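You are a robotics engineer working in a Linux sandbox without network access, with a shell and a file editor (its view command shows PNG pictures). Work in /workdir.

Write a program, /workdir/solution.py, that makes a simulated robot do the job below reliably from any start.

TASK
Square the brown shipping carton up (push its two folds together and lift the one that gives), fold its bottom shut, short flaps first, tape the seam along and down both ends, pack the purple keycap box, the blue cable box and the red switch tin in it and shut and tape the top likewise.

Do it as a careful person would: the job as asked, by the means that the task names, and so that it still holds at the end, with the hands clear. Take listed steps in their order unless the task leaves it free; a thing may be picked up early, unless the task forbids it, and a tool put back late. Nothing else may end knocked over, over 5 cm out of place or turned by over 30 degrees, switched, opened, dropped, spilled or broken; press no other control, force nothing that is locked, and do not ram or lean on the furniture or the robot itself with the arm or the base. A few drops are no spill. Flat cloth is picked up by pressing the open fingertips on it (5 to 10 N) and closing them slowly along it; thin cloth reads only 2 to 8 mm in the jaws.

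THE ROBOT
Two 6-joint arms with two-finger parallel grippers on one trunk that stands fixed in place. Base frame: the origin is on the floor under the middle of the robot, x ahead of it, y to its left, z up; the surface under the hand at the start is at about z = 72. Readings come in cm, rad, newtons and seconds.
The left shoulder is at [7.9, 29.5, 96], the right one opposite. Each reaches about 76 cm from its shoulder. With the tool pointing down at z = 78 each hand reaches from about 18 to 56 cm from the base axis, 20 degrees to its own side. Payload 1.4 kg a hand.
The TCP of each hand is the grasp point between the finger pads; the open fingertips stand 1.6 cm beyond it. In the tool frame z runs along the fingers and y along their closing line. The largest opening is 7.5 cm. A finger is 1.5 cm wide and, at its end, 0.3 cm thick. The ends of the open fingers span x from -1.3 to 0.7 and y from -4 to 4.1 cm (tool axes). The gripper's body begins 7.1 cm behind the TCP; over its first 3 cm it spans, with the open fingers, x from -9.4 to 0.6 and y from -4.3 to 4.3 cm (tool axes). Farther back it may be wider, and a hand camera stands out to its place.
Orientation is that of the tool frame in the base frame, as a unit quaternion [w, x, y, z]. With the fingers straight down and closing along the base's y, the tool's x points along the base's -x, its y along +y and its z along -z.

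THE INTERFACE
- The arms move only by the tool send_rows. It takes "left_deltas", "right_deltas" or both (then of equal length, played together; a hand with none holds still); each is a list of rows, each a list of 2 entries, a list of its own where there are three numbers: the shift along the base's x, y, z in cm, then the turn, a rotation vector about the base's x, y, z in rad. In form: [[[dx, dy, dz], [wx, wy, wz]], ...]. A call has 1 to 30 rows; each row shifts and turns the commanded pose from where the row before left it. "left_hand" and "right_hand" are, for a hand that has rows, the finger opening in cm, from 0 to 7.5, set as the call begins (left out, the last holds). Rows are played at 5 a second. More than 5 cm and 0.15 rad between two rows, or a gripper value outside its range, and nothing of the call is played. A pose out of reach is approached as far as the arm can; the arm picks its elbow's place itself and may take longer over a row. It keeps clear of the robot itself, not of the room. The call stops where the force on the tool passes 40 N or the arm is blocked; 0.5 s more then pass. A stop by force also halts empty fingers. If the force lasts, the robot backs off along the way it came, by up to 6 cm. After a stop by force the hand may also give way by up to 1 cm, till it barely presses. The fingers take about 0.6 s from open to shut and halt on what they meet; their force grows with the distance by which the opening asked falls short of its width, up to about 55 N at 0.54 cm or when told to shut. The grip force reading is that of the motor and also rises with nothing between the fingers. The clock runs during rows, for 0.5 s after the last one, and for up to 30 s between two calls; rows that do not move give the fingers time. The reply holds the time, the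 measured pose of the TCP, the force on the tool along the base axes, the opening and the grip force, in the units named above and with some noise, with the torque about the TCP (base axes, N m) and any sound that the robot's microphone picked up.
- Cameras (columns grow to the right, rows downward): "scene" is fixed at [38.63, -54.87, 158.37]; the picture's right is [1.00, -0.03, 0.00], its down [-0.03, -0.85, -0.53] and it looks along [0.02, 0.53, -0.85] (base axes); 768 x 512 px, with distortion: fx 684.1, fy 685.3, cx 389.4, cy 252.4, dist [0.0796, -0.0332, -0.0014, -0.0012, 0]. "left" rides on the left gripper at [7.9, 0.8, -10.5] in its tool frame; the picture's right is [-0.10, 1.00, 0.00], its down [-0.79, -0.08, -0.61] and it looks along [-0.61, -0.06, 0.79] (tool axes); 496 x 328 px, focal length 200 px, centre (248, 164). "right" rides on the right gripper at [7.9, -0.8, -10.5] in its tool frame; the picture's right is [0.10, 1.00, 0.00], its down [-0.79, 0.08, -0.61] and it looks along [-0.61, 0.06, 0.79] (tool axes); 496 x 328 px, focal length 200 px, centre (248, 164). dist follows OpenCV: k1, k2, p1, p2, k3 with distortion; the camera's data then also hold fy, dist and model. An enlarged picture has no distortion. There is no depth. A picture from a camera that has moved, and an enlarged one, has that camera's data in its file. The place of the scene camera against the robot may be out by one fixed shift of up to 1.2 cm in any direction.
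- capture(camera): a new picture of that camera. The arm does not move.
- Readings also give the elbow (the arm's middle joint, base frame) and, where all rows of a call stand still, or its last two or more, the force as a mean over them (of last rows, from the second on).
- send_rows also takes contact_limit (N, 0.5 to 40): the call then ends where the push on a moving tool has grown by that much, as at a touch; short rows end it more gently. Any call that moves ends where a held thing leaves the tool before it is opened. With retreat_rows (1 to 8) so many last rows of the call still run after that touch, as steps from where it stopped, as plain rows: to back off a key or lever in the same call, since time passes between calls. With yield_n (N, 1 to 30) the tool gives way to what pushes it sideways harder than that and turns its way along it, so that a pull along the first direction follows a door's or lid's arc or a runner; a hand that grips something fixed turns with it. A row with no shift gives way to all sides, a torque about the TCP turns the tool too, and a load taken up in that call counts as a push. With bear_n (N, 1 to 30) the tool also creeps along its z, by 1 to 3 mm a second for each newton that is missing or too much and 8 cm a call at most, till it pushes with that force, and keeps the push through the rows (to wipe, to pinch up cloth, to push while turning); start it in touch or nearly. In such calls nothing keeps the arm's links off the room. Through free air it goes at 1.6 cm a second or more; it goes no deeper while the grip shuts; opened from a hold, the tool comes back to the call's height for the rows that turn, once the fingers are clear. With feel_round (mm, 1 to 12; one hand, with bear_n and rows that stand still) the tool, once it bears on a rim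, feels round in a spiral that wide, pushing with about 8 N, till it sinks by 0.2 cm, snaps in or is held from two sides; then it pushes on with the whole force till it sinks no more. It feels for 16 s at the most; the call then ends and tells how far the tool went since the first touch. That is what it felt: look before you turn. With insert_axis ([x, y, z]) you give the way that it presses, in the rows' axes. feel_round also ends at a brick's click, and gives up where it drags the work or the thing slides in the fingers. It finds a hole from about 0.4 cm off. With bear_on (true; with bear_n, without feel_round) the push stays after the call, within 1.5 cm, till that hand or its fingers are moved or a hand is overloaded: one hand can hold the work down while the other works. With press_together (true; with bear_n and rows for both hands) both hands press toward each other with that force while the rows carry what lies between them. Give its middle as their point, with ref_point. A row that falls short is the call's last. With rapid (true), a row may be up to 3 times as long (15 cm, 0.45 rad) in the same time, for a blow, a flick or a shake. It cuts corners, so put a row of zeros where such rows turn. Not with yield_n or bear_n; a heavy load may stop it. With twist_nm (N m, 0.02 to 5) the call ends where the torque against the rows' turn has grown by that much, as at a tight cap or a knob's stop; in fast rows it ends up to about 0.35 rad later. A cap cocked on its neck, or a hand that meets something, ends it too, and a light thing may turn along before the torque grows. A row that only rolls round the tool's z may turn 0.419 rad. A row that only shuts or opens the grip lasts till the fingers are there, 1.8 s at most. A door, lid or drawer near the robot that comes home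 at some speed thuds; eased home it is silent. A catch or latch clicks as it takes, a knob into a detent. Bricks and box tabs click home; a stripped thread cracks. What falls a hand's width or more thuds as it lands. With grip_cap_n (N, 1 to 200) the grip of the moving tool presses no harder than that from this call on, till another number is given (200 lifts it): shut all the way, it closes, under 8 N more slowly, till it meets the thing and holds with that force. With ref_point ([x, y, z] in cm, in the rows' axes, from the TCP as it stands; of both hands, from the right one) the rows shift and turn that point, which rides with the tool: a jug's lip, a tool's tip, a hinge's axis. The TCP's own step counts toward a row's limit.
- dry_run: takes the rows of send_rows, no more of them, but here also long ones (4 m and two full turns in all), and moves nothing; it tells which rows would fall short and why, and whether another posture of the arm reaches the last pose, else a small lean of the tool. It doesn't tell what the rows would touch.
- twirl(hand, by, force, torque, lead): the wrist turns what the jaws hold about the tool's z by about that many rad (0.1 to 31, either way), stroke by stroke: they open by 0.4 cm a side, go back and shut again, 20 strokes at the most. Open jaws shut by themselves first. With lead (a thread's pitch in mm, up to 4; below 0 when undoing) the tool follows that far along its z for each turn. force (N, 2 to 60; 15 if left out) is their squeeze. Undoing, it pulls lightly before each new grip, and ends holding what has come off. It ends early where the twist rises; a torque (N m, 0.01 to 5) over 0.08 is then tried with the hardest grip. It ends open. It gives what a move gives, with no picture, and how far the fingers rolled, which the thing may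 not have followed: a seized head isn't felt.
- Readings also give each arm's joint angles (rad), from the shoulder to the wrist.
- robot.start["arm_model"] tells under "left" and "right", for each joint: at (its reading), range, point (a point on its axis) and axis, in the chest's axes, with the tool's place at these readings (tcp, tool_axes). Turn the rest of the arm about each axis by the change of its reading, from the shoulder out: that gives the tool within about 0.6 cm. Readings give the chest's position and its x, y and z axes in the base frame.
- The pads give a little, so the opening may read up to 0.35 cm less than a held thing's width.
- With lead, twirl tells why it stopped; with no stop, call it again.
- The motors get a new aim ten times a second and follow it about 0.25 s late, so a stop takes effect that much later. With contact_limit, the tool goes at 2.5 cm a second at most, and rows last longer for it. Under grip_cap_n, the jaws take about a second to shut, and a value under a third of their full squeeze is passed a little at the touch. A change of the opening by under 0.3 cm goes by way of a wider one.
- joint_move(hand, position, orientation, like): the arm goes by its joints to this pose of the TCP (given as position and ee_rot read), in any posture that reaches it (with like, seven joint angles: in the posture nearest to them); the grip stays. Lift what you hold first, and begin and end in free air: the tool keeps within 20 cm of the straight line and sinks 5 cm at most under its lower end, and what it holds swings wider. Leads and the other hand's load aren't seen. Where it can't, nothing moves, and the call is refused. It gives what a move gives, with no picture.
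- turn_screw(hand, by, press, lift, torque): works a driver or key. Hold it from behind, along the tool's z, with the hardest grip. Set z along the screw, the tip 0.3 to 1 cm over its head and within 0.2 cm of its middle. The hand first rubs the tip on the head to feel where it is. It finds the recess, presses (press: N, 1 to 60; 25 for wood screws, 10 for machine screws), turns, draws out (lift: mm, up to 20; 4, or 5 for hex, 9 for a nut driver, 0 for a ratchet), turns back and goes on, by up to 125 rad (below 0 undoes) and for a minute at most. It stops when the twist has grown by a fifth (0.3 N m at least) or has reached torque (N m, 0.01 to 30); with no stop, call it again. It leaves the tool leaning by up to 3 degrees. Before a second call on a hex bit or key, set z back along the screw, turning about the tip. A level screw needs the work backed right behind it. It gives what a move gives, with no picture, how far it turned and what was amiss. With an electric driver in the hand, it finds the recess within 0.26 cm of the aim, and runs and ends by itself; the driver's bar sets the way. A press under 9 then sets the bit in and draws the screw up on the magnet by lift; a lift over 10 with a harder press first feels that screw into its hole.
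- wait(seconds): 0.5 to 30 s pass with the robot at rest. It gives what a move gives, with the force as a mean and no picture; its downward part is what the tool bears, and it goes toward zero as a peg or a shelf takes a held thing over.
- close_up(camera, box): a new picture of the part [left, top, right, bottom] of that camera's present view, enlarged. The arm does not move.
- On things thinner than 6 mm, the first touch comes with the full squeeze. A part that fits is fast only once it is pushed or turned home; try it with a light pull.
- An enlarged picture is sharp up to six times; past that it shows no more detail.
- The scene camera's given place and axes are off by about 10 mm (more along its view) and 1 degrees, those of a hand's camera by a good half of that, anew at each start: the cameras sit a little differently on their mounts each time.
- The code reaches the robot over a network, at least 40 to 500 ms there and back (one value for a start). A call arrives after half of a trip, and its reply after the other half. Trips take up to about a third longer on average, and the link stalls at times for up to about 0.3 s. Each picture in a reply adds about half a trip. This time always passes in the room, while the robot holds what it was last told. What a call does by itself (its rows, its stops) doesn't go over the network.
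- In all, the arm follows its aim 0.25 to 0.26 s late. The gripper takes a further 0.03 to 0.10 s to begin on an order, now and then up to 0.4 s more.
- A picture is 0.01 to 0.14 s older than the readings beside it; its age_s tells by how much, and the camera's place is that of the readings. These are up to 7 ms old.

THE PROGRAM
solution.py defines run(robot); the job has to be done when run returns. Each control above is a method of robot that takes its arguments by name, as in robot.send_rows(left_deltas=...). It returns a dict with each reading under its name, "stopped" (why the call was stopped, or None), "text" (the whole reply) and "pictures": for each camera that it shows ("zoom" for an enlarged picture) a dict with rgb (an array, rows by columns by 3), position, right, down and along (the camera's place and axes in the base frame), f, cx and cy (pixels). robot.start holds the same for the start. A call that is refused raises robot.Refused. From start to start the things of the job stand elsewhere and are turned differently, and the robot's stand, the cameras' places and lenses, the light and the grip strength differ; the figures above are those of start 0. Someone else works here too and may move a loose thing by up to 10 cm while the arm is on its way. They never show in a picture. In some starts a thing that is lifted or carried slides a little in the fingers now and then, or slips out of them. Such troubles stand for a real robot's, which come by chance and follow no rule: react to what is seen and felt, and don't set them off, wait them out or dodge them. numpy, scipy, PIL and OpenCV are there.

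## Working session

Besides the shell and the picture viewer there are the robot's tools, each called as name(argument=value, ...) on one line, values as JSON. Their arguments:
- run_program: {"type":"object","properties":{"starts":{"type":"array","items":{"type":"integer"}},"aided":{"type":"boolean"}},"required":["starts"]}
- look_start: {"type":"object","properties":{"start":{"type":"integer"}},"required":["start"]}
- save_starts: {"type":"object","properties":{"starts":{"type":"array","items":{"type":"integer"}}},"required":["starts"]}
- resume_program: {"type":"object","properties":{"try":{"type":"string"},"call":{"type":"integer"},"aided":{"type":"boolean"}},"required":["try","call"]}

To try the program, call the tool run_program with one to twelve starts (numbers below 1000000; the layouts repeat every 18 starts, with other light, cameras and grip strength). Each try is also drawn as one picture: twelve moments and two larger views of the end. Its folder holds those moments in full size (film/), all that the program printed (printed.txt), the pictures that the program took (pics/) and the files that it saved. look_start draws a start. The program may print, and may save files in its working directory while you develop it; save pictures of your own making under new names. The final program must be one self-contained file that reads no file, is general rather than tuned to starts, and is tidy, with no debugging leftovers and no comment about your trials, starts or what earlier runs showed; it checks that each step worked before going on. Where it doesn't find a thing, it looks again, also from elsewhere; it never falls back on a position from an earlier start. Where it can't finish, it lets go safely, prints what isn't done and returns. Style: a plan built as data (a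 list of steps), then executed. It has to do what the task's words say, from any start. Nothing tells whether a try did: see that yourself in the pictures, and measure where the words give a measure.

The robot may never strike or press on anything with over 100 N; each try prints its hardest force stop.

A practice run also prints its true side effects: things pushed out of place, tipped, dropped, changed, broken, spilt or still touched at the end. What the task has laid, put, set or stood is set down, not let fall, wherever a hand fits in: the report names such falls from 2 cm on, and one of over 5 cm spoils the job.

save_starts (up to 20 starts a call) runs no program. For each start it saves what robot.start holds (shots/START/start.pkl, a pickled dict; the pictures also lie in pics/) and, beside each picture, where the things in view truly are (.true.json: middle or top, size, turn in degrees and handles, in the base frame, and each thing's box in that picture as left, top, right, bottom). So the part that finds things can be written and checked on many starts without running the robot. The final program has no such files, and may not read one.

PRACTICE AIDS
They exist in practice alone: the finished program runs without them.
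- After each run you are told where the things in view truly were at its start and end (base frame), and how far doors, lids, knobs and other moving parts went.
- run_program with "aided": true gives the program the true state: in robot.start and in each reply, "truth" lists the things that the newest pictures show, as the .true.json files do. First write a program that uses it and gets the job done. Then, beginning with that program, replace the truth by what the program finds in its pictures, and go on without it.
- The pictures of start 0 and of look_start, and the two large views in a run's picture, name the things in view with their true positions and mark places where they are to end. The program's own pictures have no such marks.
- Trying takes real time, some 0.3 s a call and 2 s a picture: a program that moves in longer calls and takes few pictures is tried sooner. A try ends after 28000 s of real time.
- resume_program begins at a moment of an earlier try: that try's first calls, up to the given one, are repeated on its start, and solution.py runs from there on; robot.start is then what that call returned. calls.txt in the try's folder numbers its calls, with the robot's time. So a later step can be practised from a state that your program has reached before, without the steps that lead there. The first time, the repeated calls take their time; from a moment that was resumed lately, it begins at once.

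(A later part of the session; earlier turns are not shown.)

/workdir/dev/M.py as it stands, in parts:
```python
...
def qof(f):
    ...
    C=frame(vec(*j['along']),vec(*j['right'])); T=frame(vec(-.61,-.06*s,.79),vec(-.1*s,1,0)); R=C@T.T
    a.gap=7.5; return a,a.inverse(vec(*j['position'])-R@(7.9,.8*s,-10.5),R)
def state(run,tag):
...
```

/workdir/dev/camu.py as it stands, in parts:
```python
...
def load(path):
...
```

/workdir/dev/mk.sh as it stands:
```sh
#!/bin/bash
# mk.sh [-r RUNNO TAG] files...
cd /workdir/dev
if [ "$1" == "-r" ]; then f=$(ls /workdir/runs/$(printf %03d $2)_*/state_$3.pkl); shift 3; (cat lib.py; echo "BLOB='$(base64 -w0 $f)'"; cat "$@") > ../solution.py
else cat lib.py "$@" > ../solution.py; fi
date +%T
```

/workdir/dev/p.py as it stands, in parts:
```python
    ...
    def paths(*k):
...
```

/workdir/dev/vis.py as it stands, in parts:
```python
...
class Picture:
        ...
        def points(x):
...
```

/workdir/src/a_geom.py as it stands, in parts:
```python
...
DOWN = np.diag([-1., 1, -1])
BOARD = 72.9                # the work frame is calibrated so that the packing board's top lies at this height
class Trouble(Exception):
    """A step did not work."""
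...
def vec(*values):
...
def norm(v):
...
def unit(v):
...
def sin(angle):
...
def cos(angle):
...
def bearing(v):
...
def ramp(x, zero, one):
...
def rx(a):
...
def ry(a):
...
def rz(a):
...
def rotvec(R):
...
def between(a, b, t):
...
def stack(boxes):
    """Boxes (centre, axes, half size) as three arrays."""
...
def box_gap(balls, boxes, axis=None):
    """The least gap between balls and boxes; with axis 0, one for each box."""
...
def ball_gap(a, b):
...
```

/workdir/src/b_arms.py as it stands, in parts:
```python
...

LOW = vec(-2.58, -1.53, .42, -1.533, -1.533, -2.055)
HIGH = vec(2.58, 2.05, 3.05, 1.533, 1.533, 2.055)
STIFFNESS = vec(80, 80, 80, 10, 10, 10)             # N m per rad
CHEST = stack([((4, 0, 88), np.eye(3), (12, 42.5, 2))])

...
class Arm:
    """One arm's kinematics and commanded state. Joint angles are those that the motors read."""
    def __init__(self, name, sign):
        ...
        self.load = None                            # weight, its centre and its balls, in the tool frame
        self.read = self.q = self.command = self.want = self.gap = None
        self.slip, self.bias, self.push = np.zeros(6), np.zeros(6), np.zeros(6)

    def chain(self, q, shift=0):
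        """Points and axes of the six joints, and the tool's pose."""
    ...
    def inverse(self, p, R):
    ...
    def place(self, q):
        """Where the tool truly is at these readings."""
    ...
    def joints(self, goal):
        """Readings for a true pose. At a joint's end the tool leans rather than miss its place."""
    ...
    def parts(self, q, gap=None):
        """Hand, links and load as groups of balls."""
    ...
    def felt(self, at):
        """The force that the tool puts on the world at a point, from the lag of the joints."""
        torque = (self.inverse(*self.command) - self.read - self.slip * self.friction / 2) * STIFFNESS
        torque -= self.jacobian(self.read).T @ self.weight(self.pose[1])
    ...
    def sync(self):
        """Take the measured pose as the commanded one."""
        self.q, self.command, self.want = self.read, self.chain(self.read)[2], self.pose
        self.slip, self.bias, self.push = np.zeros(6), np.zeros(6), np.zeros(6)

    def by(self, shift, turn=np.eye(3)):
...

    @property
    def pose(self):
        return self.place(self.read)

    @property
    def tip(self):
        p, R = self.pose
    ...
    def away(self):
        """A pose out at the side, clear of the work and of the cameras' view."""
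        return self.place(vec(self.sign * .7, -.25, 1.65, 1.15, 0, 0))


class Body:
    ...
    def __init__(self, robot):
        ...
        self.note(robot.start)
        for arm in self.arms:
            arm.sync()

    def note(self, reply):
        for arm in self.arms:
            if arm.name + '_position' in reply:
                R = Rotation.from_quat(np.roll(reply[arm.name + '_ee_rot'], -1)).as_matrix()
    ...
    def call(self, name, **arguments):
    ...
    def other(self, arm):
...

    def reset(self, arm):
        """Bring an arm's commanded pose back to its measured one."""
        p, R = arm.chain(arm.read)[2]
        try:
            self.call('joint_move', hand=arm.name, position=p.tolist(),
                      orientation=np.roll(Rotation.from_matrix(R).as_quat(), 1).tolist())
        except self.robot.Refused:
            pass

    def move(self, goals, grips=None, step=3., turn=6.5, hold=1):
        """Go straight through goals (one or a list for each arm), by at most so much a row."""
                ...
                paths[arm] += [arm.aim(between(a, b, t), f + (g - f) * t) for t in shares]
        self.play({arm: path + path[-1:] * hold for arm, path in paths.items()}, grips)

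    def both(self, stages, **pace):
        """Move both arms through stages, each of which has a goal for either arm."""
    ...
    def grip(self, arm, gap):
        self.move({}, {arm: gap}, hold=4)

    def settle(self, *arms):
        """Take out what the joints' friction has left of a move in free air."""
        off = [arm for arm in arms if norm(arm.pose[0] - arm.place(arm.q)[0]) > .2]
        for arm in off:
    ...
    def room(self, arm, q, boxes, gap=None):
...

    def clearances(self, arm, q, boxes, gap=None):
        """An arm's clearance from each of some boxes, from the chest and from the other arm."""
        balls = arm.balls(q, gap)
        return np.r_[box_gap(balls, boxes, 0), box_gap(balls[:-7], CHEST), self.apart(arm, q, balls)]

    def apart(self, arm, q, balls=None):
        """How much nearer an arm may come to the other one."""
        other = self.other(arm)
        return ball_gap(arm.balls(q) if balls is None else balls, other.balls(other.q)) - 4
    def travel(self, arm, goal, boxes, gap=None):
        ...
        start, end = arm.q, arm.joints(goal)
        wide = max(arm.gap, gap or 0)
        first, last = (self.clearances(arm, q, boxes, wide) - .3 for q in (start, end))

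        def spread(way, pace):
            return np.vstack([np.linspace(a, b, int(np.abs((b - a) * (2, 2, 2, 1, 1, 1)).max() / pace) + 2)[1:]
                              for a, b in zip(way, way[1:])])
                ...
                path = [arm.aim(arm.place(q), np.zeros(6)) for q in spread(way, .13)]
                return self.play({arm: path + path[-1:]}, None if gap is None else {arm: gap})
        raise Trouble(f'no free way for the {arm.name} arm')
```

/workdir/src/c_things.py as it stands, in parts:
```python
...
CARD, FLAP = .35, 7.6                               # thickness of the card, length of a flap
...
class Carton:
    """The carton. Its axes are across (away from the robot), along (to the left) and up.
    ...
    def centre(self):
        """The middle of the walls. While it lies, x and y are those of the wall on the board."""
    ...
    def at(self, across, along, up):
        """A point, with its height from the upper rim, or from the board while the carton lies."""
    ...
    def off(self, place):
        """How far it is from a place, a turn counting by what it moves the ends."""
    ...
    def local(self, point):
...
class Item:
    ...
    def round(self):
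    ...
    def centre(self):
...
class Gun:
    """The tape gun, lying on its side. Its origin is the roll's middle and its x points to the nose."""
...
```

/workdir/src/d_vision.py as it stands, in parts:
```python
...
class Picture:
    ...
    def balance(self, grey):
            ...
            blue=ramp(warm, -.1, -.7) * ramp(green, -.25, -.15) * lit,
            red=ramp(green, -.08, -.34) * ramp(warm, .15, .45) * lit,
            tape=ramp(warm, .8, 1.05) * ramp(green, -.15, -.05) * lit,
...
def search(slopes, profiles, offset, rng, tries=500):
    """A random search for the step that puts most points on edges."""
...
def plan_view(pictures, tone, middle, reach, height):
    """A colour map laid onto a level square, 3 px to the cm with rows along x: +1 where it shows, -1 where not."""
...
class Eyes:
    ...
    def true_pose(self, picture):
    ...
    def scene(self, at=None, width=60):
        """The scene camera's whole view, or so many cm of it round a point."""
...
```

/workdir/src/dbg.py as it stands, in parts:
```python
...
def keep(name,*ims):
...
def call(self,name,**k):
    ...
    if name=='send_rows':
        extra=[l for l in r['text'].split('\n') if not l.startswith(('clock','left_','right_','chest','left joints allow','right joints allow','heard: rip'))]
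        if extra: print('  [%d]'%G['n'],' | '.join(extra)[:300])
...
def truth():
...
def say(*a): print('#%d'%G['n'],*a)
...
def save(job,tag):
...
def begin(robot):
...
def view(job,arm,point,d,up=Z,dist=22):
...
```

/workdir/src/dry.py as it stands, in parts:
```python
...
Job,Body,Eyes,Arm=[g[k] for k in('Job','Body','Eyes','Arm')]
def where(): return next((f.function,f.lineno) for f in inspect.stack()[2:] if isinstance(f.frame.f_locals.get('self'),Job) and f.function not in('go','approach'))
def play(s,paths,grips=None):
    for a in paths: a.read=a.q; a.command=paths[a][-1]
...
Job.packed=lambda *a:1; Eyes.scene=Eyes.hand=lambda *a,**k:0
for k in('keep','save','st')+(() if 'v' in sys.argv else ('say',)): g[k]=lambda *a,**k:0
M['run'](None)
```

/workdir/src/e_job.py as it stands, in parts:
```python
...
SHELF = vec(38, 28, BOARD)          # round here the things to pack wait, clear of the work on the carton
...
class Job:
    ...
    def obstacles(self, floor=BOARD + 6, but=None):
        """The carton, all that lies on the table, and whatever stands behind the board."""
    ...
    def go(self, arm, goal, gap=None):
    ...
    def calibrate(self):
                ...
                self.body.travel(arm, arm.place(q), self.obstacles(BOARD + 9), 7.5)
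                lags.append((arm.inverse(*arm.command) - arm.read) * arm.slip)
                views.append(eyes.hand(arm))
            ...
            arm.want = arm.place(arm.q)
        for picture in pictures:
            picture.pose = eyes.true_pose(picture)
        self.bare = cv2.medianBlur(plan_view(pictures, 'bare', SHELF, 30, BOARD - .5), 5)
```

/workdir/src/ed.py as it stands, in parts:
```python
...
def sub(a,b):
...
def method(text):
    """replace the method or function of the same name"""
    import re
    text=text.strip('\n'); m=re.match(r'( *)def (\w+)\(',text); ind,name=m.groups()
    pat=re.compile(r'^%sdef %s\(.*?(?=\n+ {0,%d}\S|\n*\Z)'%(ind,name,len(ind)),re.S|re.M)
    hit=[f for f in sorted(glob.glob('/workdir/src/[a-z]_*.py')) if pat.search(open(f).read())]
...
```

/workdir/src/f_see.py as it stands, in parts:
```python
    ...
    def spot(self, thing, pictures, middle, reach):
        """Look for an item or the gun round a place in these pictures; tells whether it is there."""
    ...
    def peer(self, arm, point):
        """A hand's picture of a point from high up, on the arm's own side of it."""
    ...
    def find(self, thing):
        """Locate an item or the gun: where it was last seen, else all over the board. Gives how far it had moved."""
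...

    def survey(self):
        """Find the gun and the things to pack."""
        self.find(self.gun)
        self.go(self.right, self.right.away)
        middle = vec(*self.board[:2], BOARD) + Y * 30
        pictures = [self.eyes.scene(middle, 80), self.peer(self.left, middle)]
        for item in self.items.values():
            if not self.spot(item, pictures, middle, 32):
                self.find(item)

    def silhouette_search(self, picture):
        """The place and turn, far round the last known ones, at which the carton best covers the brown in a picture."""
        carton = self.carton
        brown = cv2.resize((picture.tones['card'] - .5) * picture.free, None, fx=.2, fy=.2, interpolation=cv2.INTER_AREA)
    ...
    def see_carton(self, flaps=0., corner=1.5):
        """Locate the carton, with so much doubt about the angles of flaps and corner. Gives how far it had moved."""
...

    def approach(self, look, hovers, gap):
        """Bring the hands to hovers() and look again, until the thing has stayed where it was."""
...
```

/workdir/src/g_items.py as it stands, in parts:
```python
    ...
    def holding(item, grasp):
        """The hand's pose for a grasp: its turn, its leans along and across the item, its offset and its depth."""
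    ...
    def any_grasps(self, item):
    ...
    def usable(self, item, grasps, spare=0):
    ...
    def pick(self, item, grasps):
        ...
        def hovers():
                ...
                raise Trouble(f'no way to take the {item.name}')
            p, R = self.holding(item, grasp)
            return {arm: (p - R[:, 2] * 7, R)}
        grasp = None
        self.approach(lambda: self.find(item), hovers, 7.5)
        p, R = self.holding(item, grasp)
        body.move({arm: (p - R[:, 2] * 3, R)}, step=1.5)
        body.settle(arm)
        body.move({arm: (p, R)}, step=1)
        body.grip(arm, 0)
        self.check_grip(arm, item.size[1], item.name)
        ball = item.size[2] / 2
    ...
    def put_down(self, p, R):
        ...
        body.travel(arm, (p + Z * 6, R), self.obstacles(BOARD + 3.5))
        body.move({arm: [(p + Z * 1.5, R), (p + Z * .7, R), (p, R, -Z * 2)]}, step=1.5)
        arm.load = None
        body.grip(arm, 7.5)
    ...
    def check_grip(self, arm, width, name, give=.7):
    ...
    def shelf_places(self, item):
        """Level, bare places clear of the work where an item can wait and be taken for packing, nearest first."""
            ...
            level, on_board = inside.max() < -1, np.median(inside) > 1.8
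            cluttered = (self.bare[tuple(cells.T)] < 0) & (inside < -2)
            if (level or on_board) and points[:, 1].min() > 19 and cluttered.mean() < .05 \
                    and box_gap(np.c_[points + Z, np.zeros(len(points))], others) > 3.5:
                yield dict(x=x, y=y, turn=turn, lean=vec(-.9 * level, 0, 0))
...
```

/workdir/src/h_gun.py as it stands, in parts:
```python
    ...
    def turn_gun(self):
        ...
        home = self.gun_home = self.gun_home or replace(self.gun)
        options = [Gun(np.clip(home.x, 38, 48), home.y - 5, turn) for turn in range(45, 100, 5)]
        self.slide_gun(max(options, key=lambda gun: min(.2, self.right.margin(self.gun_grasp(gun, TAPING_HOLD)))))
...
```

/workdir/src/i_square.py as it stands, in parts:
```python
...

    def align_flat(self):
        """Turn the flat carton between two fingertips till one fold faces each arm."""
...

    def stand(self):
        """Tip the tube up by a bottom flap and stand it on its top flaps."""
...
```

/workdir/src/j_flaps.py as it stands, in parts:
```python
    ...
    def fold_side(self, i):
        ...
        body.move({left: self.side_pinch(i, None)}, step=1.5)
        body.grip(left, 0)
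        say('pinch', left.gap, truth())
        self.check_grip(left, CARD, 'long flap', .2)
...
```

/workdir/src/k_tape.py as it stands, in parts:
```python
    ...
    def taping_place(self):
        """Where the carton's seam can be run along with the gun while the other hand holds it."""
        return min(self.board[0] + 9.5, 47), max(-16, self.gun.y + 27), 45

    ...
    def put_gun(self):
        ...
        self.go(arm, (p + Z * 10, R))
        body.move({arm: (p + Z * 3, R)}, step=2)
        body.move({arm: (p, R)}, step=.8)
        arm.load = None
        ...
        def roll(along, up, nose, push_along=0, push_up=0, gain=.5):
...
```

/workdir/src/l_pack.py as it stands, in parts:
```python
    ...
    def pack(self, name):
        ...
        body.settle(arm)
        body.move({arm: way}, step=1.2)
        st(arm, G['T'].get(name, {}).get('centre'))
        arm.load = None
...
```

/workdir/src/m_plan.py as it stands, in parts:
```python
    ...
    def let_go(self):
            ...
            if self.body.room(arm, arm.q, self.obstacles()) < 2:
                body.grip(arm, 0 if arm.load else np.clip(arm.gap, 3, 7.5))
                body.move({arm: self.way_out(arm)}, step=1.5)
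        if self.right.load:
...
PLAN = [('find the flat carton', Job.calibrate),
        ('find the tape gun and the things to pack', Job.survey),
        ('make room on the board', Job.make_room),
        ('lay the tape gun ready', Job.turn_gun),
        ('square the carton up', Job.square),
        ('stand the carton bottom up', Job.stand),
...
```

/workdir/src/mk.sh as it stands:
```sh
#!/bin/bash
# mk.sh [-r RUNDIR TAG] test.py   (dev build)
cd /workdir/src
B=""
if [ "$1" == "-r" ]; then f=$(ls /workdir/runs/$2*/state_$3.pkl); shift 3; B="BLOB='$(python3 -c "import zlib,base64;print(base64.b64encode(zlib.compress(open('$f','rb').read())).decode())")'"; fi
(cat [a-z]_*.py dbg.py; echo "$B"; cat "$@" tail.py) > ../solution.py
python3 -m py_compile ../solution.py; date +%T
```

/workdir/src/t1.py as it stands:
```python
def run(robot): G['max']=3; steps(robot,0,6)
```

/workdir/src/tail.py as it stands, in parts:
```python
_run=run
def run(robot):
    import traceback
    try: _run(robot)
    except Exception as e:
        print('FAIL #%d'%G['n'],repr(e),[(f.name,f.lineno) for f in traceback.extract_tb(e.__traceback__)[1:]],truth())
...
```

View /workdir/tmp/s.png

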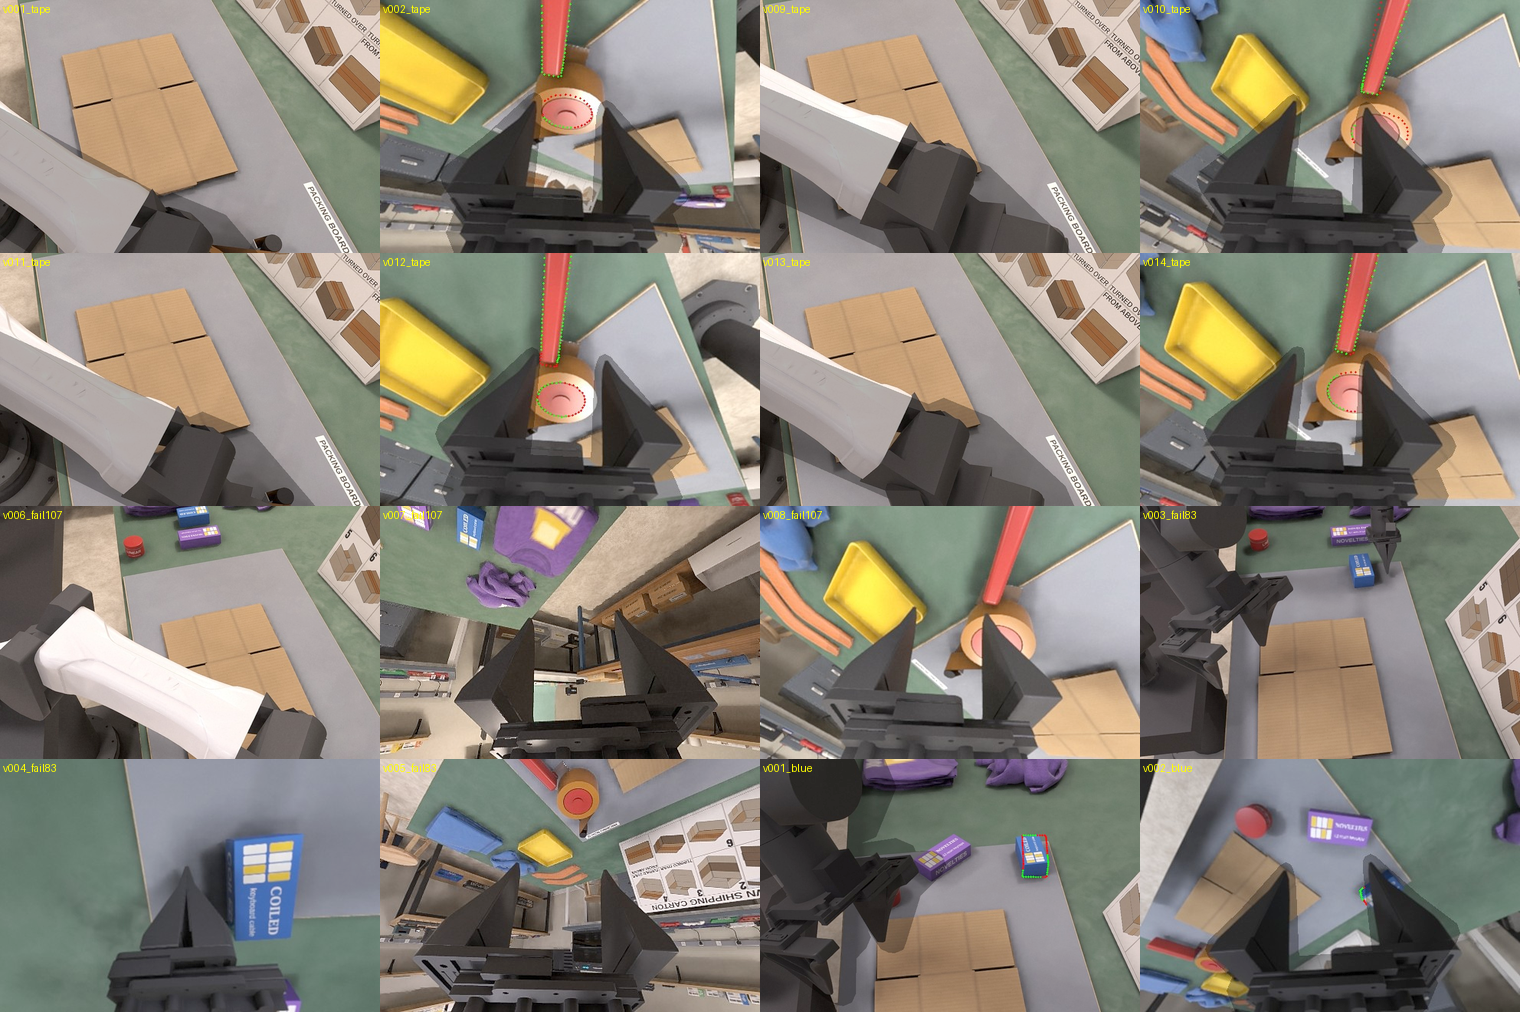

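```bash
cd /workdir/src
cat > /tmp/e.py <<'EOF'
from ed import *
sub('LOW = vec(-2.58, -1.53, .42,','LOW = vec(-2.58, -1.53, .7,')
sub('''        self.read = self.q = self.command = self.want = self.gap = None
''','''        self.read = self.q = self.command = self.want = self.gap = self.rest = None
''')
sub('''        """A pose out at the side, clear of the work and of the cameras' view."""
        return self.place(vec(self.sign * .7, -.25, 1.65, 1.15, 0, 0))
''','''        return self.place(self.rest)

    def choose_rest(self, eye):
        """Choose a posture out at the side that hides little of the work from a camera."""
        rays = np.mgrid[22:63:4, -46:39:4, BOARD:BOARD + 21:20].reshape(3, -1).T - eye
        rays /= np.linalg.norm(rays, axis=1, keepdims=True)

        def hidden(q):
            balls = self.balls(q)
            return (np.linalg.norm(np.cross(rays[:, None], balls[:, :3] - eye), axis=2) < balls[:, 3] + 2).any(1).mean()
        self.rest = min((vec(self.sign * swing, *fold, 0, 0) for swing in (.8, 1.1, 1.4, 1.6)
                         for fold in ((-.25, 1.65, 1.15), (.1, 2.1, .5), (.45, 1.7, .3), (-.5, 2.4, .1))),
                        key=lambda q: hidden(q) + abs(q[0]) / 30)
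''')
method('''
    def play(self, paths, grips=None, **options):
        """Send lists of commanded poses, one list for each moving arm."""
        rows = {arm: [arm.command] for arm in paths}
        for poses in zip(*paths.values()):
            last = [rows[arm][-1] for arm in paths]
            n = 1 + int(max(max(norm(b[0] - a[0]) / 4.8, norm(rotvec(b[1] @ a[1].T)) / .145)
                            for a, b in zip(last, poses)))
            for arm, a, b in zip(paths, last, poses):
                rows[arm] += [between(a, b, (i + 1) / n) for i in range(n)]
        options.update({arm.name + '_hand': float(gap) for arm, gap in (grips or {}).items()})
        for arm, poses in rows.items():
            options[arm.name + '_deltas'] = [[(b[0] - a[0]).tolist(), rotvec(b[1] @ a[1].T).tolist()]
                                             for a, b in zip(poses, poses[1:31])]
        reply = self.call('send_rows', **options)
        text, stopped = reply['text'], reply['stopped']
        ended = re.search(r'(?:stopped in|as far as the arm can:) rows? (\\d+)', text)
        done = int(ended.group(1)) if ended else 30
        for arm, poses in rows.items():
            arm.command = arm.chain(arm.read)[2] if stopped else poses[min(done, len(poses) - 1)]
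            if arm.name + ' hand out of reach' in text:
                self.reset(arm)
        let_go = 'left the tool' in text and not any(arm.load for arm in paths)
        short = any(float(cm) > 1 or float(rad) > .1 for cm, rad in re.findall(r'short by ([\\d.]+) cm and ([\\d.]+) rad', text))
        if short or stopped and not let_go:
            for arm in paths:
                arm.sync()
            raise Trouble(stopped or 'a move fell short')
        rest = {arm: poses[done + 1:] for arm, poses in rows.items()}
        if any(rest.values()):
            self.play(rest)
''')
method('''
    def reset(self, arm):
        """Bring an arm's commanded pose back to its measured one."""
        p, R = arm.chain(arm.read)[2]
        with suppress(self.robot.Refused):
            self.call('joint_move', hand=arm.name, position=p.tolist(),
                      orientation=np.roll(Rotation.from_matrix(R).as_quat(), 1).tolist())
            arm.command = p, R
''')
sub('import re\n','import re\nfrom contextlib import suppress\n')
sub('''        """Take the measured pose as the commanded one."""
        self.q, self.command, self.want = self.read, self.chain(self.read)[2], self.pose
''','''        """Take the measured pose as the wanted one."""
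        self.q, self.want = self.read, self.pose
''')
sub('''        for arm in self.arms:
            arm.sync()

    def note''','''        for arm in self.arms:
            arm.sync()
            arm.command = arm.pose
            arm.choose_rest(vec(*robot.start['pictures']['scene']['position']))

    def note''')
sub('''    def move(self, goals, grips=None, step=3., turn=6.5, hold=1):''','''    def move(self, goals, grips=None, step=3., turn=6.5, hold=1, **options):''')
sub('''hold for arm, path in paths.items()}, grips)''','''hold for arm, path in paths.items()}, grips, **options)''')
sub('''        self.move({}, {arm: gap}, hold=4)
''','''        self.move({}, {arm: gap}, hold=4)

    def shut(self, arm, squeeze=200):
        self.move({}, {arm: 0}, hold=6, grip_cap_n=squeeze)
''')
method('''
    def clearances(self, arm, q, boxes, gap=None):
        """An arm's clearance from each of some boxes, from the chest, from its own upper arm and from the other arm."""
        *hand, wrist, forearm, upper = arm.parts(q, gap)
        balls = np.vstack([*hand, wrist, forearm, upper])
        return np.r_[box_gap(balls, boxes, 0), box_gap(balls[:-len(upper)], CHEST),
                     ball_gap(np.vstack(hand), upper) - 1, self.apart(arm, q, balls)]
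''')
sub("red=ramp(green, -.08, -.34) * ramp(warm, .15, .45) * lit","red=ramp(green, -.06, -.25) * ramp(warm, .12, .36) * lit")
method('''
    def reach(self, goals, gap):
        """Bring the hands to poses, one after the other."""
        body = self.body
        for arm in sorted(goals, key=lambda arm: -body.apart(arm, arm.joints(goals[arm]))):
            if body.apart(arm, arm.joints(goals[arm])) < 0:
                self.go(body.other(arm), body.other(arm).away)
            self.go(arm, goals[arm], gap[arm] if isinstance(gap, dict) else gap)

    def approach(self, look, hovers, gap):
        """Bring the hands to hovers() and look again, until the thing has stayed where it was."""
        self.reach(hovers(), gap)
        for _ in range(4):
            moved = look()
            self.reach(hovers(), gap)
            if moved < 1.5:
                return
        raise Trouble('the thing does not stay where it is')
'''.replace('def reach','def approach',1).replace('def approach(self, goals','def approach(self, goalsX',1))
sub('def approach(self, goalsX','def reach(self, goals')
sub('''        wide = max(arm.gap, gap or 0)
''','''        wide = max(arm.gap, gap or 0)
        grips = None if gap is None or abs(gap - arm.gap) < .15 else {arm: gap}
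        if norm(end - start) < .02 and not grips:
            return
''')
sub('''path + path[-1:]}, None if gap is None else {arm: gap})''','''path + path[-1:]}, grips)''')
sub('''        p, R = self.holding(item, grasp)
        body.move({arm: (p - R[:, 2] * 3, R)}, step=1.5)
        body.settle(arm)
        body.move({arm: (p, R)}, step=1)
        body.grip(arm, 0)
''','''        p, R = self.holding(item, grasp)
        body.move({arm: (p - R[:, 2] * 3, R)}, step=1.5)
        body.settle(arm)
        body.move({arm: (p, R)}, step=.5)
        body.shut(arm, 24)
''')
sub('''        body.move({arm: [(p + Z * 1.5, R), (p + Z * .7, R), (p, R, -Z * 2)]}, step=1.5)
''','''        body.move({arm: (p + Z * 1.5, R)}, step=1.5)
        body.move({arm: (p, R, -Z * 2)}, step=.4)
''')
sub('''        body.settle(arm)
        body.grip(arm, 0)
        self.check_grip(arm, 2.1, Gun.name)''','''        body.settle(arm)
        body.shut(arm)
        self.check_grip(arm, 2.1, Gun.name)''')
sub('''        body.grip(arm, 0)
        self.check_grip(arm, CARD, 'short flap', .2)''','''        body.shut(arm)
        self.check_grip(arm, CARD, 'short flap', .2)''')
sub('''        body.grip(left, 0)
''','''        body.shut(left)
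''')
sub('''        body.move({arm: (p + Z * 3, R)}, step=2)
        body.move({arm: (p, R)}, step=.8)''','''        body.move({arm: (p + Z * 2.5, R)}, step=2)
        body.move({arm: (p, R)}, step=.4)''')
sub('''        body.move({arm: way}, step=1.2)
''','''        body.move({arm: way[:-1]}, step=1.2)
        body.move({arm: way[-1]}, step=.4)
''')
sub('''                body.grip(arm, 0 if arm.load else np.clip(arm.gap, 3, 7.5))
''','''                if arm.gap < 3 and not arm.load:
                    body.grip(arm, 4)
''')
sub('''        options = [Gun(np.clip(home.x, 38, 48), home.y - 5, turn)''','''        options = [Gun(np.clip(home.x, 38, 43), home.y - 5, turn)''')
s=open('i_square.py').read(); i=s.index('    def align_flat'); j=s.index('    def stand(')
open('i_square.py','w').write(s[:i]+'''    def feel_board(self, fingers):
        """Lower the fingertips, whose goals fingers(height) gives, onto the board. Gives the heights that they read there."""
        body = self.body
        body.move(fingers(1.5), step=2)
        body.settle(*body.arms)
        body.move({arm: tip(p + 1.6 * R[:, 2], R, -Z * 3) for arm, (p, R, _) in fingers(0).items()}, step=.3)
        return {arm: arm.tip[2] - BOARD for arm in body.arms}

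    def place_flat(self):
        """Slide the flat carton between two fingertips to where both arms reach it well, one fold facing each."""
        body, end = self.body, vec(41, max(self.board[1], -18), 0)
        target = Carton(*(end + Y * 7.5))
        edge = Y * 18.6 if abs(self.carton.turn) < 30 else X * 12.9 * np.sign(self.carton.turn)

        def where():
            return np.r_[self.carton.centre[:2], self.carton.turn]

        def fingers(place, out, up, force=0):
            goals = {}
            for arm in body.arms:
                way = rz(place[2]) @ unit(edge) * arm.sign
                point = vec(*place[:2], BOARD + floor[arm] + up) + way * (norm(edge) + out)
                reach = point - arm.base
                R = rx(-8 * arm.sign) @ rz(bearing(reach)) @ ry(-np.clip((norm(reach[:2]) - 40) * 1.8, 0, 50)) @ DOWN
                goals[arm] = tip(point, R, -way * force)
            return goals
        if self.carton.off(target.place) < 4.5 and abs(self.carton.turn) < 7:
            return
        floor = dict.fromkeys(body.arms, 0)
        self.approach(self.see_carton, lambda: fingers(where(), 1.5, 7), 0)
        start = where()
        floor = self.feel_board(lambda up: fingers(start, 1.5, up))
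        body.both([fingers(start, 1.5, .3), fingers(start, 0, .3, 2), fingers(start, 0, .3, 8)], step=.5)
        say('clamped', *floor.values(), *[self.carton.local(arm.tip) for arm in body.arms])
        body.both([fingers(place, 0, .9, 8) for place in np.linspace(start, end, 14)]
                  + [fingers(end, 0, .7), fingers(end, 1.5, .9), fingers(end, 1.5, 9)], step=1)
        self.carton = replace(target)
        if self.see_carton() > 4.5 or abs(self.carton.turn) > 7:
            raise Trouble('the flat carton did not go to its place')

    def square(self):
        """Push the two folds together, lift the right one, and fold the tube past square so that it stays open."""
        body, left, right = self.body, self.left, self.right

        def stop(up, lean=35, push=(0, 0, 0)):
            axes = self.carton.axes
            return tip(vec(*self.carton.at(0, 11.5, 0)[:2], BOARD + up), axes @ rx(-lean) @ DOWN, axes @ push)

        def pusher(out, up, force=0):
            axes = self.carton.axes
            return tip(vec(*self.carton.at(0, -26 - out, 0)[:2], BOARD + up), axes @ DOWN, axes @ Y * force)

        def squeeze(force, up):
            body.move({left: stop(floor[left], push=(0, -.8 * force, -4)), right: pusher(-1.6, floor[right] + up, force)},
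                      step=.5, hold=2)
            say(round(force), carton.local(left.tip), carton.local(right.tip), right.felt(right.tip), '%.2f' % right.lag[4], truth()[:40])

        def lifter(angle, force):
            spoke = vec(0, -cos(angle), sin(angle))
            fold = vec(0, -10.6, .3) + spoke * 15.4
            R = carton.axes @ ry(-min(angle, 90) / 3) @ rx(-min(angle, 100) / 3.6) @ DOWN
            push = carton.axes @ unit(unit(fold - (0, 11.5, 0)) * .8 + spoke * .2) * -force
            return tip(carton.at(*fold) + R[:, 2] * min(2, 1 + angle / 40) - R[:, 1] * .6 + push * .11, R, push)

        def swing(*arc):
            body.both([{left: stop(floor[left], 35 + angle / 6, (0, -.8 * lifter(angle, force)[2][1], -2)),
                        right: lifter(angle, force)} for angle, force in arc], step=.6)
            say(arc[-1], norm(left.tip - right.tip), carton.local(left.tip), truth()[:40])
        self.see_carton()
        self.place_flat()
        self.approach(self.see_carton, lambda: {left: stop(7), right: pusher(1.5, 7)}, 0)
        carton = self.carton
        floor = self.feel_board(lambda up: {left: stop(up), right: pusher(1.5, up)})
        body.move({right: [pusher(1.5, floor[right] + .25), pusher(0, floor[right] + .2, 4)]}, step=.5)
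        for force, up in (10, .3), (18, 1.2), (24, 1.2):
            squeeze(force, up)
        force += np.clip((MOST_LAG - abs(right.lag[4])) * 55, 0, 7)
        squeeze(force, 1.2)
        swing((10, force - 3), (15, 22), (20, 20), (30, 17), (45, 12), (65, 7))
        if norm(left.tip - right.tip) > 33.3:
            swing((45, 7), (30, 7), (15, 7), (5, 7), (5, 0))
            raise Trouble('the folds did not give')
        swing((90, 4), (105, 3))
        body.move({left: left.by(vec(0, 12, 14))})
        body.move({right: [lifter(angle, 3) for angle in (112, 120, 127, 133)]}, step=.8)
        body.call('wait', seconds=15)
        say(truth())
        body.move({right: [lifter(angle, 0) for angle in (125, 115, 105, 97, 90, 82)]}, step=.8)
        body.move({right: right.by(vec(0, -2.5, 4))}, step=1)
        carton.corner = 92
        self.see_carton(corner=8)
        if abs(self.carton.corner - 90) > 20:
            raise Trouble('the carton did not open')

'''+s[j:])
sub('''CHEST = stack(''','''MOST_LAG = .48                                      # a joint that lags by more counts as blocked
CHEST = stack(''')
sub('''        torque = (self.inverse(*self.command) - self.read - self.slip''','''        torque = (self.lag - self.slip''')
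sub('''lags.append((arm.inverse(*arm.command) - arm.read) * arm.slip)''','''lags.append(arm.lag * arm.slip)''')
sub('''    @property
    def tip(self):''','''    @property
    def lag(self):
        return self.inverse(*self.command) - self.read

    @property
    def tip(self):''')
sub("'left joints allow',","'stops so far','left joints allow',")
EOF
PYTHONPATH=. python3 /tmp/e.py; ./mk.sh t1.py; cd ../dev; python3 - <<'EOF'
from M import *
np.set_printoptions(precision=2)
job=state('056_start8',1); B=job.obstacles(BOARD+11)
for fold in ((-.25, 1.65, 1.15), (.1, 2.1, .5), (.45, 1.7, .3), (-.5, 2.4, .1)):
    print(fold,[(job.left.place(vec(s,*fold,0,0))[0].round().tolist(),round(job.body.room(job.left,vec(s,*fold,0,0),B),1)) for s in (.8,1.6)])
for s in range(18):
    eye=vec(*json.load(open('/workdir/shots/%d/pics/000_scene.json'%s))['position']); a=Arm('a',int(np.sign(eye[1]))); a.gap=7.5; a.choose_rest(eye)
    rays=np.mgrid[25:60:4,-40:10:4,73:74].reshape(3,-1).T-eye; rays/=np.linalg.norm(rays,axis=1,keepdims=True); b=a.balls(a.rest)
    print(s,a.rest[:2],'%.2f'%(np.linalg.norm(np.cross(rays[:, None], b[:, :3] - eye), axis=2) < b[:, 3] + 1).any(1).mean(),end=' | ')
print()
job.left.rest=vec(.8,.1,2.1,.5,0,0)
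p,b,t=job.items.values(); p.x,p.y,p.turn=52,23.5,1; b.x,b.y,b.turn=43.6,33.8,-91
gr=next(job.usable(t,job.any_grasps(t),.5),None); print(gr)
pl=list(job.shelf_places(replace(t))); print(sorted({(int(q['x']),float(q['y'])) for q in pl}))
from PIL import Image
Image.fromarray(np.hstack([((state('056_start%d'%s,1).bare+1)*127).astype('uint8')[::-1,::-1] for s in (1,2,3,5,7,8,11)])).save('/workdir/tmp/s.png')
EOF
```

```text
05:23:33
(-0.25, 1.65, 1.15) [([25.0, 50.0, 109.0], np.float64(7.4)), ([4.0, 58.0, 109.0], np.float64(7.4))]
(0.1, 2.1, 0.5) [([30.0, 54.0, 89.0], np.float64(3.2)), ([4.0, 64.0, 89.0], np.float64(3.2))]
(0.45, 1.7, 0.3) [([40.0, 65.0, 90.0], np.float64(4.2)), ([4.0, 79.0, 90.0], np.float64(4.2))]
(-0.5, 2.4, 0.1) [([30.0, 55.0, 103.0], np.float64(7.4)), ([4.0, 64.0, 103.0], np.float64(7.4))]
0 [-1.1  -0.25] 0.00 | 1 [-1.4  -0.25] 0.00 | 2 [1.1 0.1] 0.00 | 3 [-1.4  0.1] 0.00 | 4 [-1.6   0.45] 0.18 | 5 [-1.1  -0.25] 0.00 | 6 [ 1.4  -0.25] 0.00 | 7 [-1.1  -0.25] 0.00 | 8 [-1.4  0.1] 0.00 | 9 [-1.4  -0.25] 0.00 | 10 [-1.1  0.1] 0.00 | 11 [-1.1  -0.25] 0.00 | 12 [-1.4  -0.25] 0.00 | 13 [-1.4  -0.25] 0.00 | 14 [-1.4  -0.25] 0.00 | 15 [-1.1  0.1] 0.00 | 16 [0.8 0.1] 0.00 | 17 [-1.4  0.1] 0.00 | 
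(210, 10, 0, 0, 2.2)
[]
```

View /workdir/tmp/s.png

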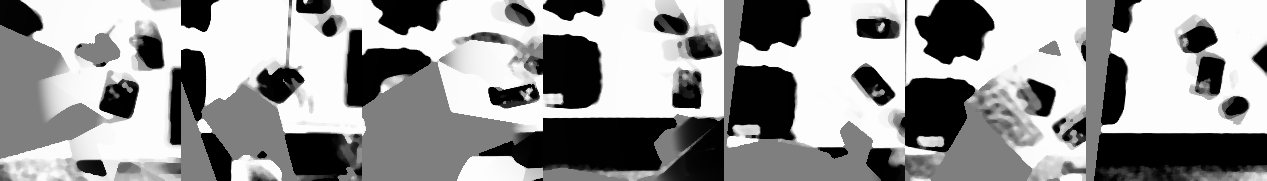

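```bash
cd /workdir/src; cat > /tmp/e.py <<'EOF'
from ed import *
sub('''        for picture in pictures:
            picture.pose = eyes.true_pose(picture)
        self.bare = cv2.medianBlur(plan_view(pictures, 'bare', SHELF, 30, BOARD - .5), 5)
''','')
method('''
    def survey(self):
        """Find the gun, the things to pack and the bare table left of the work."""
        self.find(self.gun)
        self.go(self.right, self.right.away)
        middle = vec(*self.board[:2], BOARD) + Y * 30
        pictures = [self.eyes.scene(middle, 80)] + [self.peer(self.left, at) for at in (SHELF, SHELF + X * 14, middle + X * 8)]
        for item in self.items.values():
            if not self.spot(item, pictures, middle, 32):
                self.find(item)
        self.bare = cv2.medianBlur(plan_view(pictures, 'bare', SHELF, 30, BOARD - .5), 5)
        keep('survey', *pictures)
''')
sub('''            cluttered = (self.bare[tuple(cells.T)] < 0) & (inside < -2)
            if (level or on_board) and points[:, 1].min() > 19 and cluttered.mean() < .05 \\
''','''            cluttered = (self.bare[tuple(cells.T)] < .05) & (inside < -2)
            if (level or on_board) and (points.min(0)[:2] > (self.board[0] - 21, 19)).all() and cluttered.mean() < .05 \\
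''')
sub('''        self.approach(lambda: self.find(item), hovers, 7.5)
        p, R = self.holding(item, grasp)
        body.move({arm: (p - R[:, 2] * 3, R)}, step=1.5)
        body.settle(arm)
''','''        for back in 7, 3.8:
            self.approach(lambda: self.find(item), hovers, 7.5)
        p, R = self.holding(item, grasp)
        body.move({arm: (p - R[:, 2] * 2.8, R)})
        body.settle(arm)
''')
sub('''            return {arm: (p - R[:, 2] * 7, R)}''','''            return {arm: (p - R[:, 2] * back, R)}''')
EOF
PYTHONPATH=. python3 /tmp/e.py; echo "def run(robot): G['max']=3; steps(robot,0,12)" > t1.py; ./mk.sh t1.py; cd /tmp; timeout 300 python3 /workdir/src/fake.py 1 | head -3; cd /workdir/src; cat > t2.py <<'EOF'
def run(robot):
    job=begin(robot)
    for a in job.body.arms: a.choose_rest(job.eyes.overview.given[0])
    for i,(n,f,*a) in list(enumerate(PLAN))[4:]:
        try: f(job,*a)
        except Trouble as e: print(i,n,'TROUBLE',e)
EOF
sed -i "s/def play(s,paths,grips=None):/def play(s,paths,grips=None,**k):/; s/for k in('keep','save','st')/for k in('keep','save','st','DEBUG_TAPE')/" dry.py
for s in 5 1; do ./mk.sh -r 056_start$s 3 t2.py; timeout 500 python3 dry.py | cut -c1-170 | uniq -w 32; done
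```

```text
05:23:55
0:40 clock 0.0 
#66 the red switch tin is not to be seen [('survey', 1089), ('find', 1078)]
#94 the red switch tin is not to be seen [('survey', 1089), ('find', 1078)]
05:24:09
('fold_ends', 1547) right margin -0.12 [-0.06, 0.53, 1.06, 1.66, 0.74, -1.68]
('fold_side', 1578) pair 3.3
('slide_carton', 1726) right margin -0.47 [-0.17, 1.42, 0.23, 1.46, 0.95, -0.61]
('grasp_gun', 1281) right margin -0.36 [-0.92, 1.43, 0.34, 1.5, 0.35, 1.53]
('grasp_gun', 1282) right margin -0.25 [-0.92, 1.45, 0.45, 1.37, 0.35, 1.53]
('take_gun', 1631) right margin -0.47 [-0.92, 1.33, 0.23, 1.7, 0.35, 1.53]
('roll', 1653) right margin 0.02 [-0.22, 0.79, 0.72, 0.82, 1.0, -0.28]
('put_gun', 1638) right margin -0.29 [-0.92, 1.43, 0.41, 1.44, 0.35, 1.53]
('put_gun', 1639) right margin -0.25 [-0.92, 1.45, 0.45, 1.37, 0.35, 1.53]
('put_gun', 1641) right margin -0.25 [-0.92, 1.45, 0.45, 1.37, 0.35, 1.53]
('put_gun', 1643) right margin -0.47 [-0.92, 1.37, 0.23, 1.67, 0.35, 1.53]
('fold_side', 1578) pair 3.3
('fold_side', 1582) left margin -0.13 [-0.48, 0.93, 2.29, -1.67, -0.85, 1.4]
('slide_carton', 1726) right margin -0.22 [-0.17, 1.4, 0.48, 1.23, 0.95, -0.61]
('grasp_gun', 1281) right margin -0.36 [-0.92, 1.43, 0.34, 1.5, 0.35, 1.53]
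('grasp_gun', 1282) right margin -0.25 [-0.92, 1.45, 0.45, 1.37, 0.35, 1.53]
('take_gun', 1631) right margin -0.47 [-0.92, 1.33, 0.23, 1.7, 0.35, 1.53]
('put_gun', 1638) right margin -0.29 [-0.92, 1.43, 0.41, 1.44, 0.35, 1.53]
('put_gun', 1639) right margin -0.25 [-0.92, 1.45, 0.45, 1.37, 0.35, 1.53]
('put_gun', 1641) right margin -0.25 [-0.92, 1.45, 0.45, 1.37, 0.35, 1.53]
('put_gun', 1643) right margin -0.47 [-0.92, 1.37, 0.23, 1.67, 0.35, 1.53]
('grasp_gun', 1281) right margin -0.47 [-0.76, 1.42, 0.23, 1.56, 0.35, -1.44]
('grasp_gun', 1282) right margin -0.23 [-0.76, 1.38, 0.47, 1.35, 0.35, -1.44]
('slide_gun', 1297) right margin -0.24 [-0.76, 1.38, 0.46, 1.37, 0.35, -1.44]
05:24:20
FAIL #0 error('Error -5 while decompressing data: incomplete or truncated stream') [('run', 1979), ('begin', 1935)]   File "<string>", line 1
    import zlib,base64;print(base64.b64encode(zlib.compress(open('/workdir/runs/056_start1/state_3.pkl
                                                                 ^
SyntaxError: unterminated string literal (detected at line 1)
```

```bash
cd /workdir/src; sed -i 's|f=$(ls /workdir/runs/$2\*/state_$3.pkl)|f=$(ls /workdir/runs/$2/state_$3.pkl /workdir/runs/$2_*/state_$3.pkl 2>/dev/null)|' mk.sh
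for X in 44 45.5; do echo X $X; cat > t2.py <<EOF
def run(robot):
    job=begin(robot); Job.taping_place=lambda s:($X,-16,45)
    for a in job.body.arms: a.choose_rest(job.eyes.overview.given[0])
    for i,(n,f,*a) in list(enumerate(PLAN))[3:]:
        try: f(job,*a)
        except Trouble as e: print(i,n,'TROUBLE',e)
EOF
./mk.sh -r 056_start5 2 t2.py >/dev/null; timeout 500 python3 dry.py | cut -c1-170 | uniq -w 18; done
```

```text
X 44
('fold_ends', 1547) right margin -0.12 [-0.06, 0.53, 1.06, 1.66, 0.74, -1.68]
('fold_side', 1578) pair 3.3
('take_gun', 1631) right margin -0.08 [-0.97, 1.13, 0.62, 1.56, 0.34, 1.39]
('put_gun', 1643) right margin 0.01 [-0.97, 1.12, 0.71, 1.48, 0.34, 1.39]
('fold_side', 1578) pair 3.3
('fold_side', 1582) left margin -0.13 [-0.48, 0.93, 2.29, -1.67, -0.85, 1.4]
('take_gun', 1631) right margin -0.08 [-0.97, 1.13, 0.62, 1.56, 0.34, 1.39]
('roll', 1653) chest 1.0
('put_gun', 1643) right margin 0.01 [-0.97, 1.12, 0.71, 1.48, 0.34, 1.39]
('slide_gun', 1300) right margin -0.00 [-0.52, 1.07, 0.7, 1.34, 0.1, -0.61]
X 45.5
('fold_ends', 1547) right margin -0.12 [-0.06, 0.53, 1.06, 1.66, 0.74, -1.68]
('fold_side', 1578) pair 3.3
('slide_carton', 1726) right margin -0.03 [-0.17, 1.2, 0.67, 1.25, 0.95, -0.61]
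('take_gun', 1631) right margin -0.08 [-0.97, 1.13, 0.62, 1.56, 0.34, 1.39]
('put_gun', 1643) right margin 0.01 [-0.97, 1.12, 0.71, 1.48, 0.34, 1.39]
('fold_side', 1578) pair 3.3
('fold_side', 1582) left margin -0.13 [-0.48, 0.93, 2.29, -1.67, -0.85, 1.4]
('take_gun', 1631) right margin -0.08 [-0.97, 1.13, 0.62, 1.56, 0.34, 1.39]
('put_gun', 1643) right margin 0.01 [-0.97, 1.12, 0.71, 1.48, 0.34, 1.39]
('slide_gun', 1300) right margin -0.00 [-0.52, 1.07, 0.7, 1.34, 0.1, -0.61]
```

```bash
cd /workdir/src; cat > /tmp/e.py <<'EOF'
from ed import *
sub('return min(self.board[0] + 9.5, 47), max(-16, self.gun.y + 27), 45','return 45.2, max(-16, self.gun.y + 27), 45')
EOF
PYTHONPATH=. python3 /tmp/e.py; ./mk.sh t1.py
```

```text
05:24:58
```

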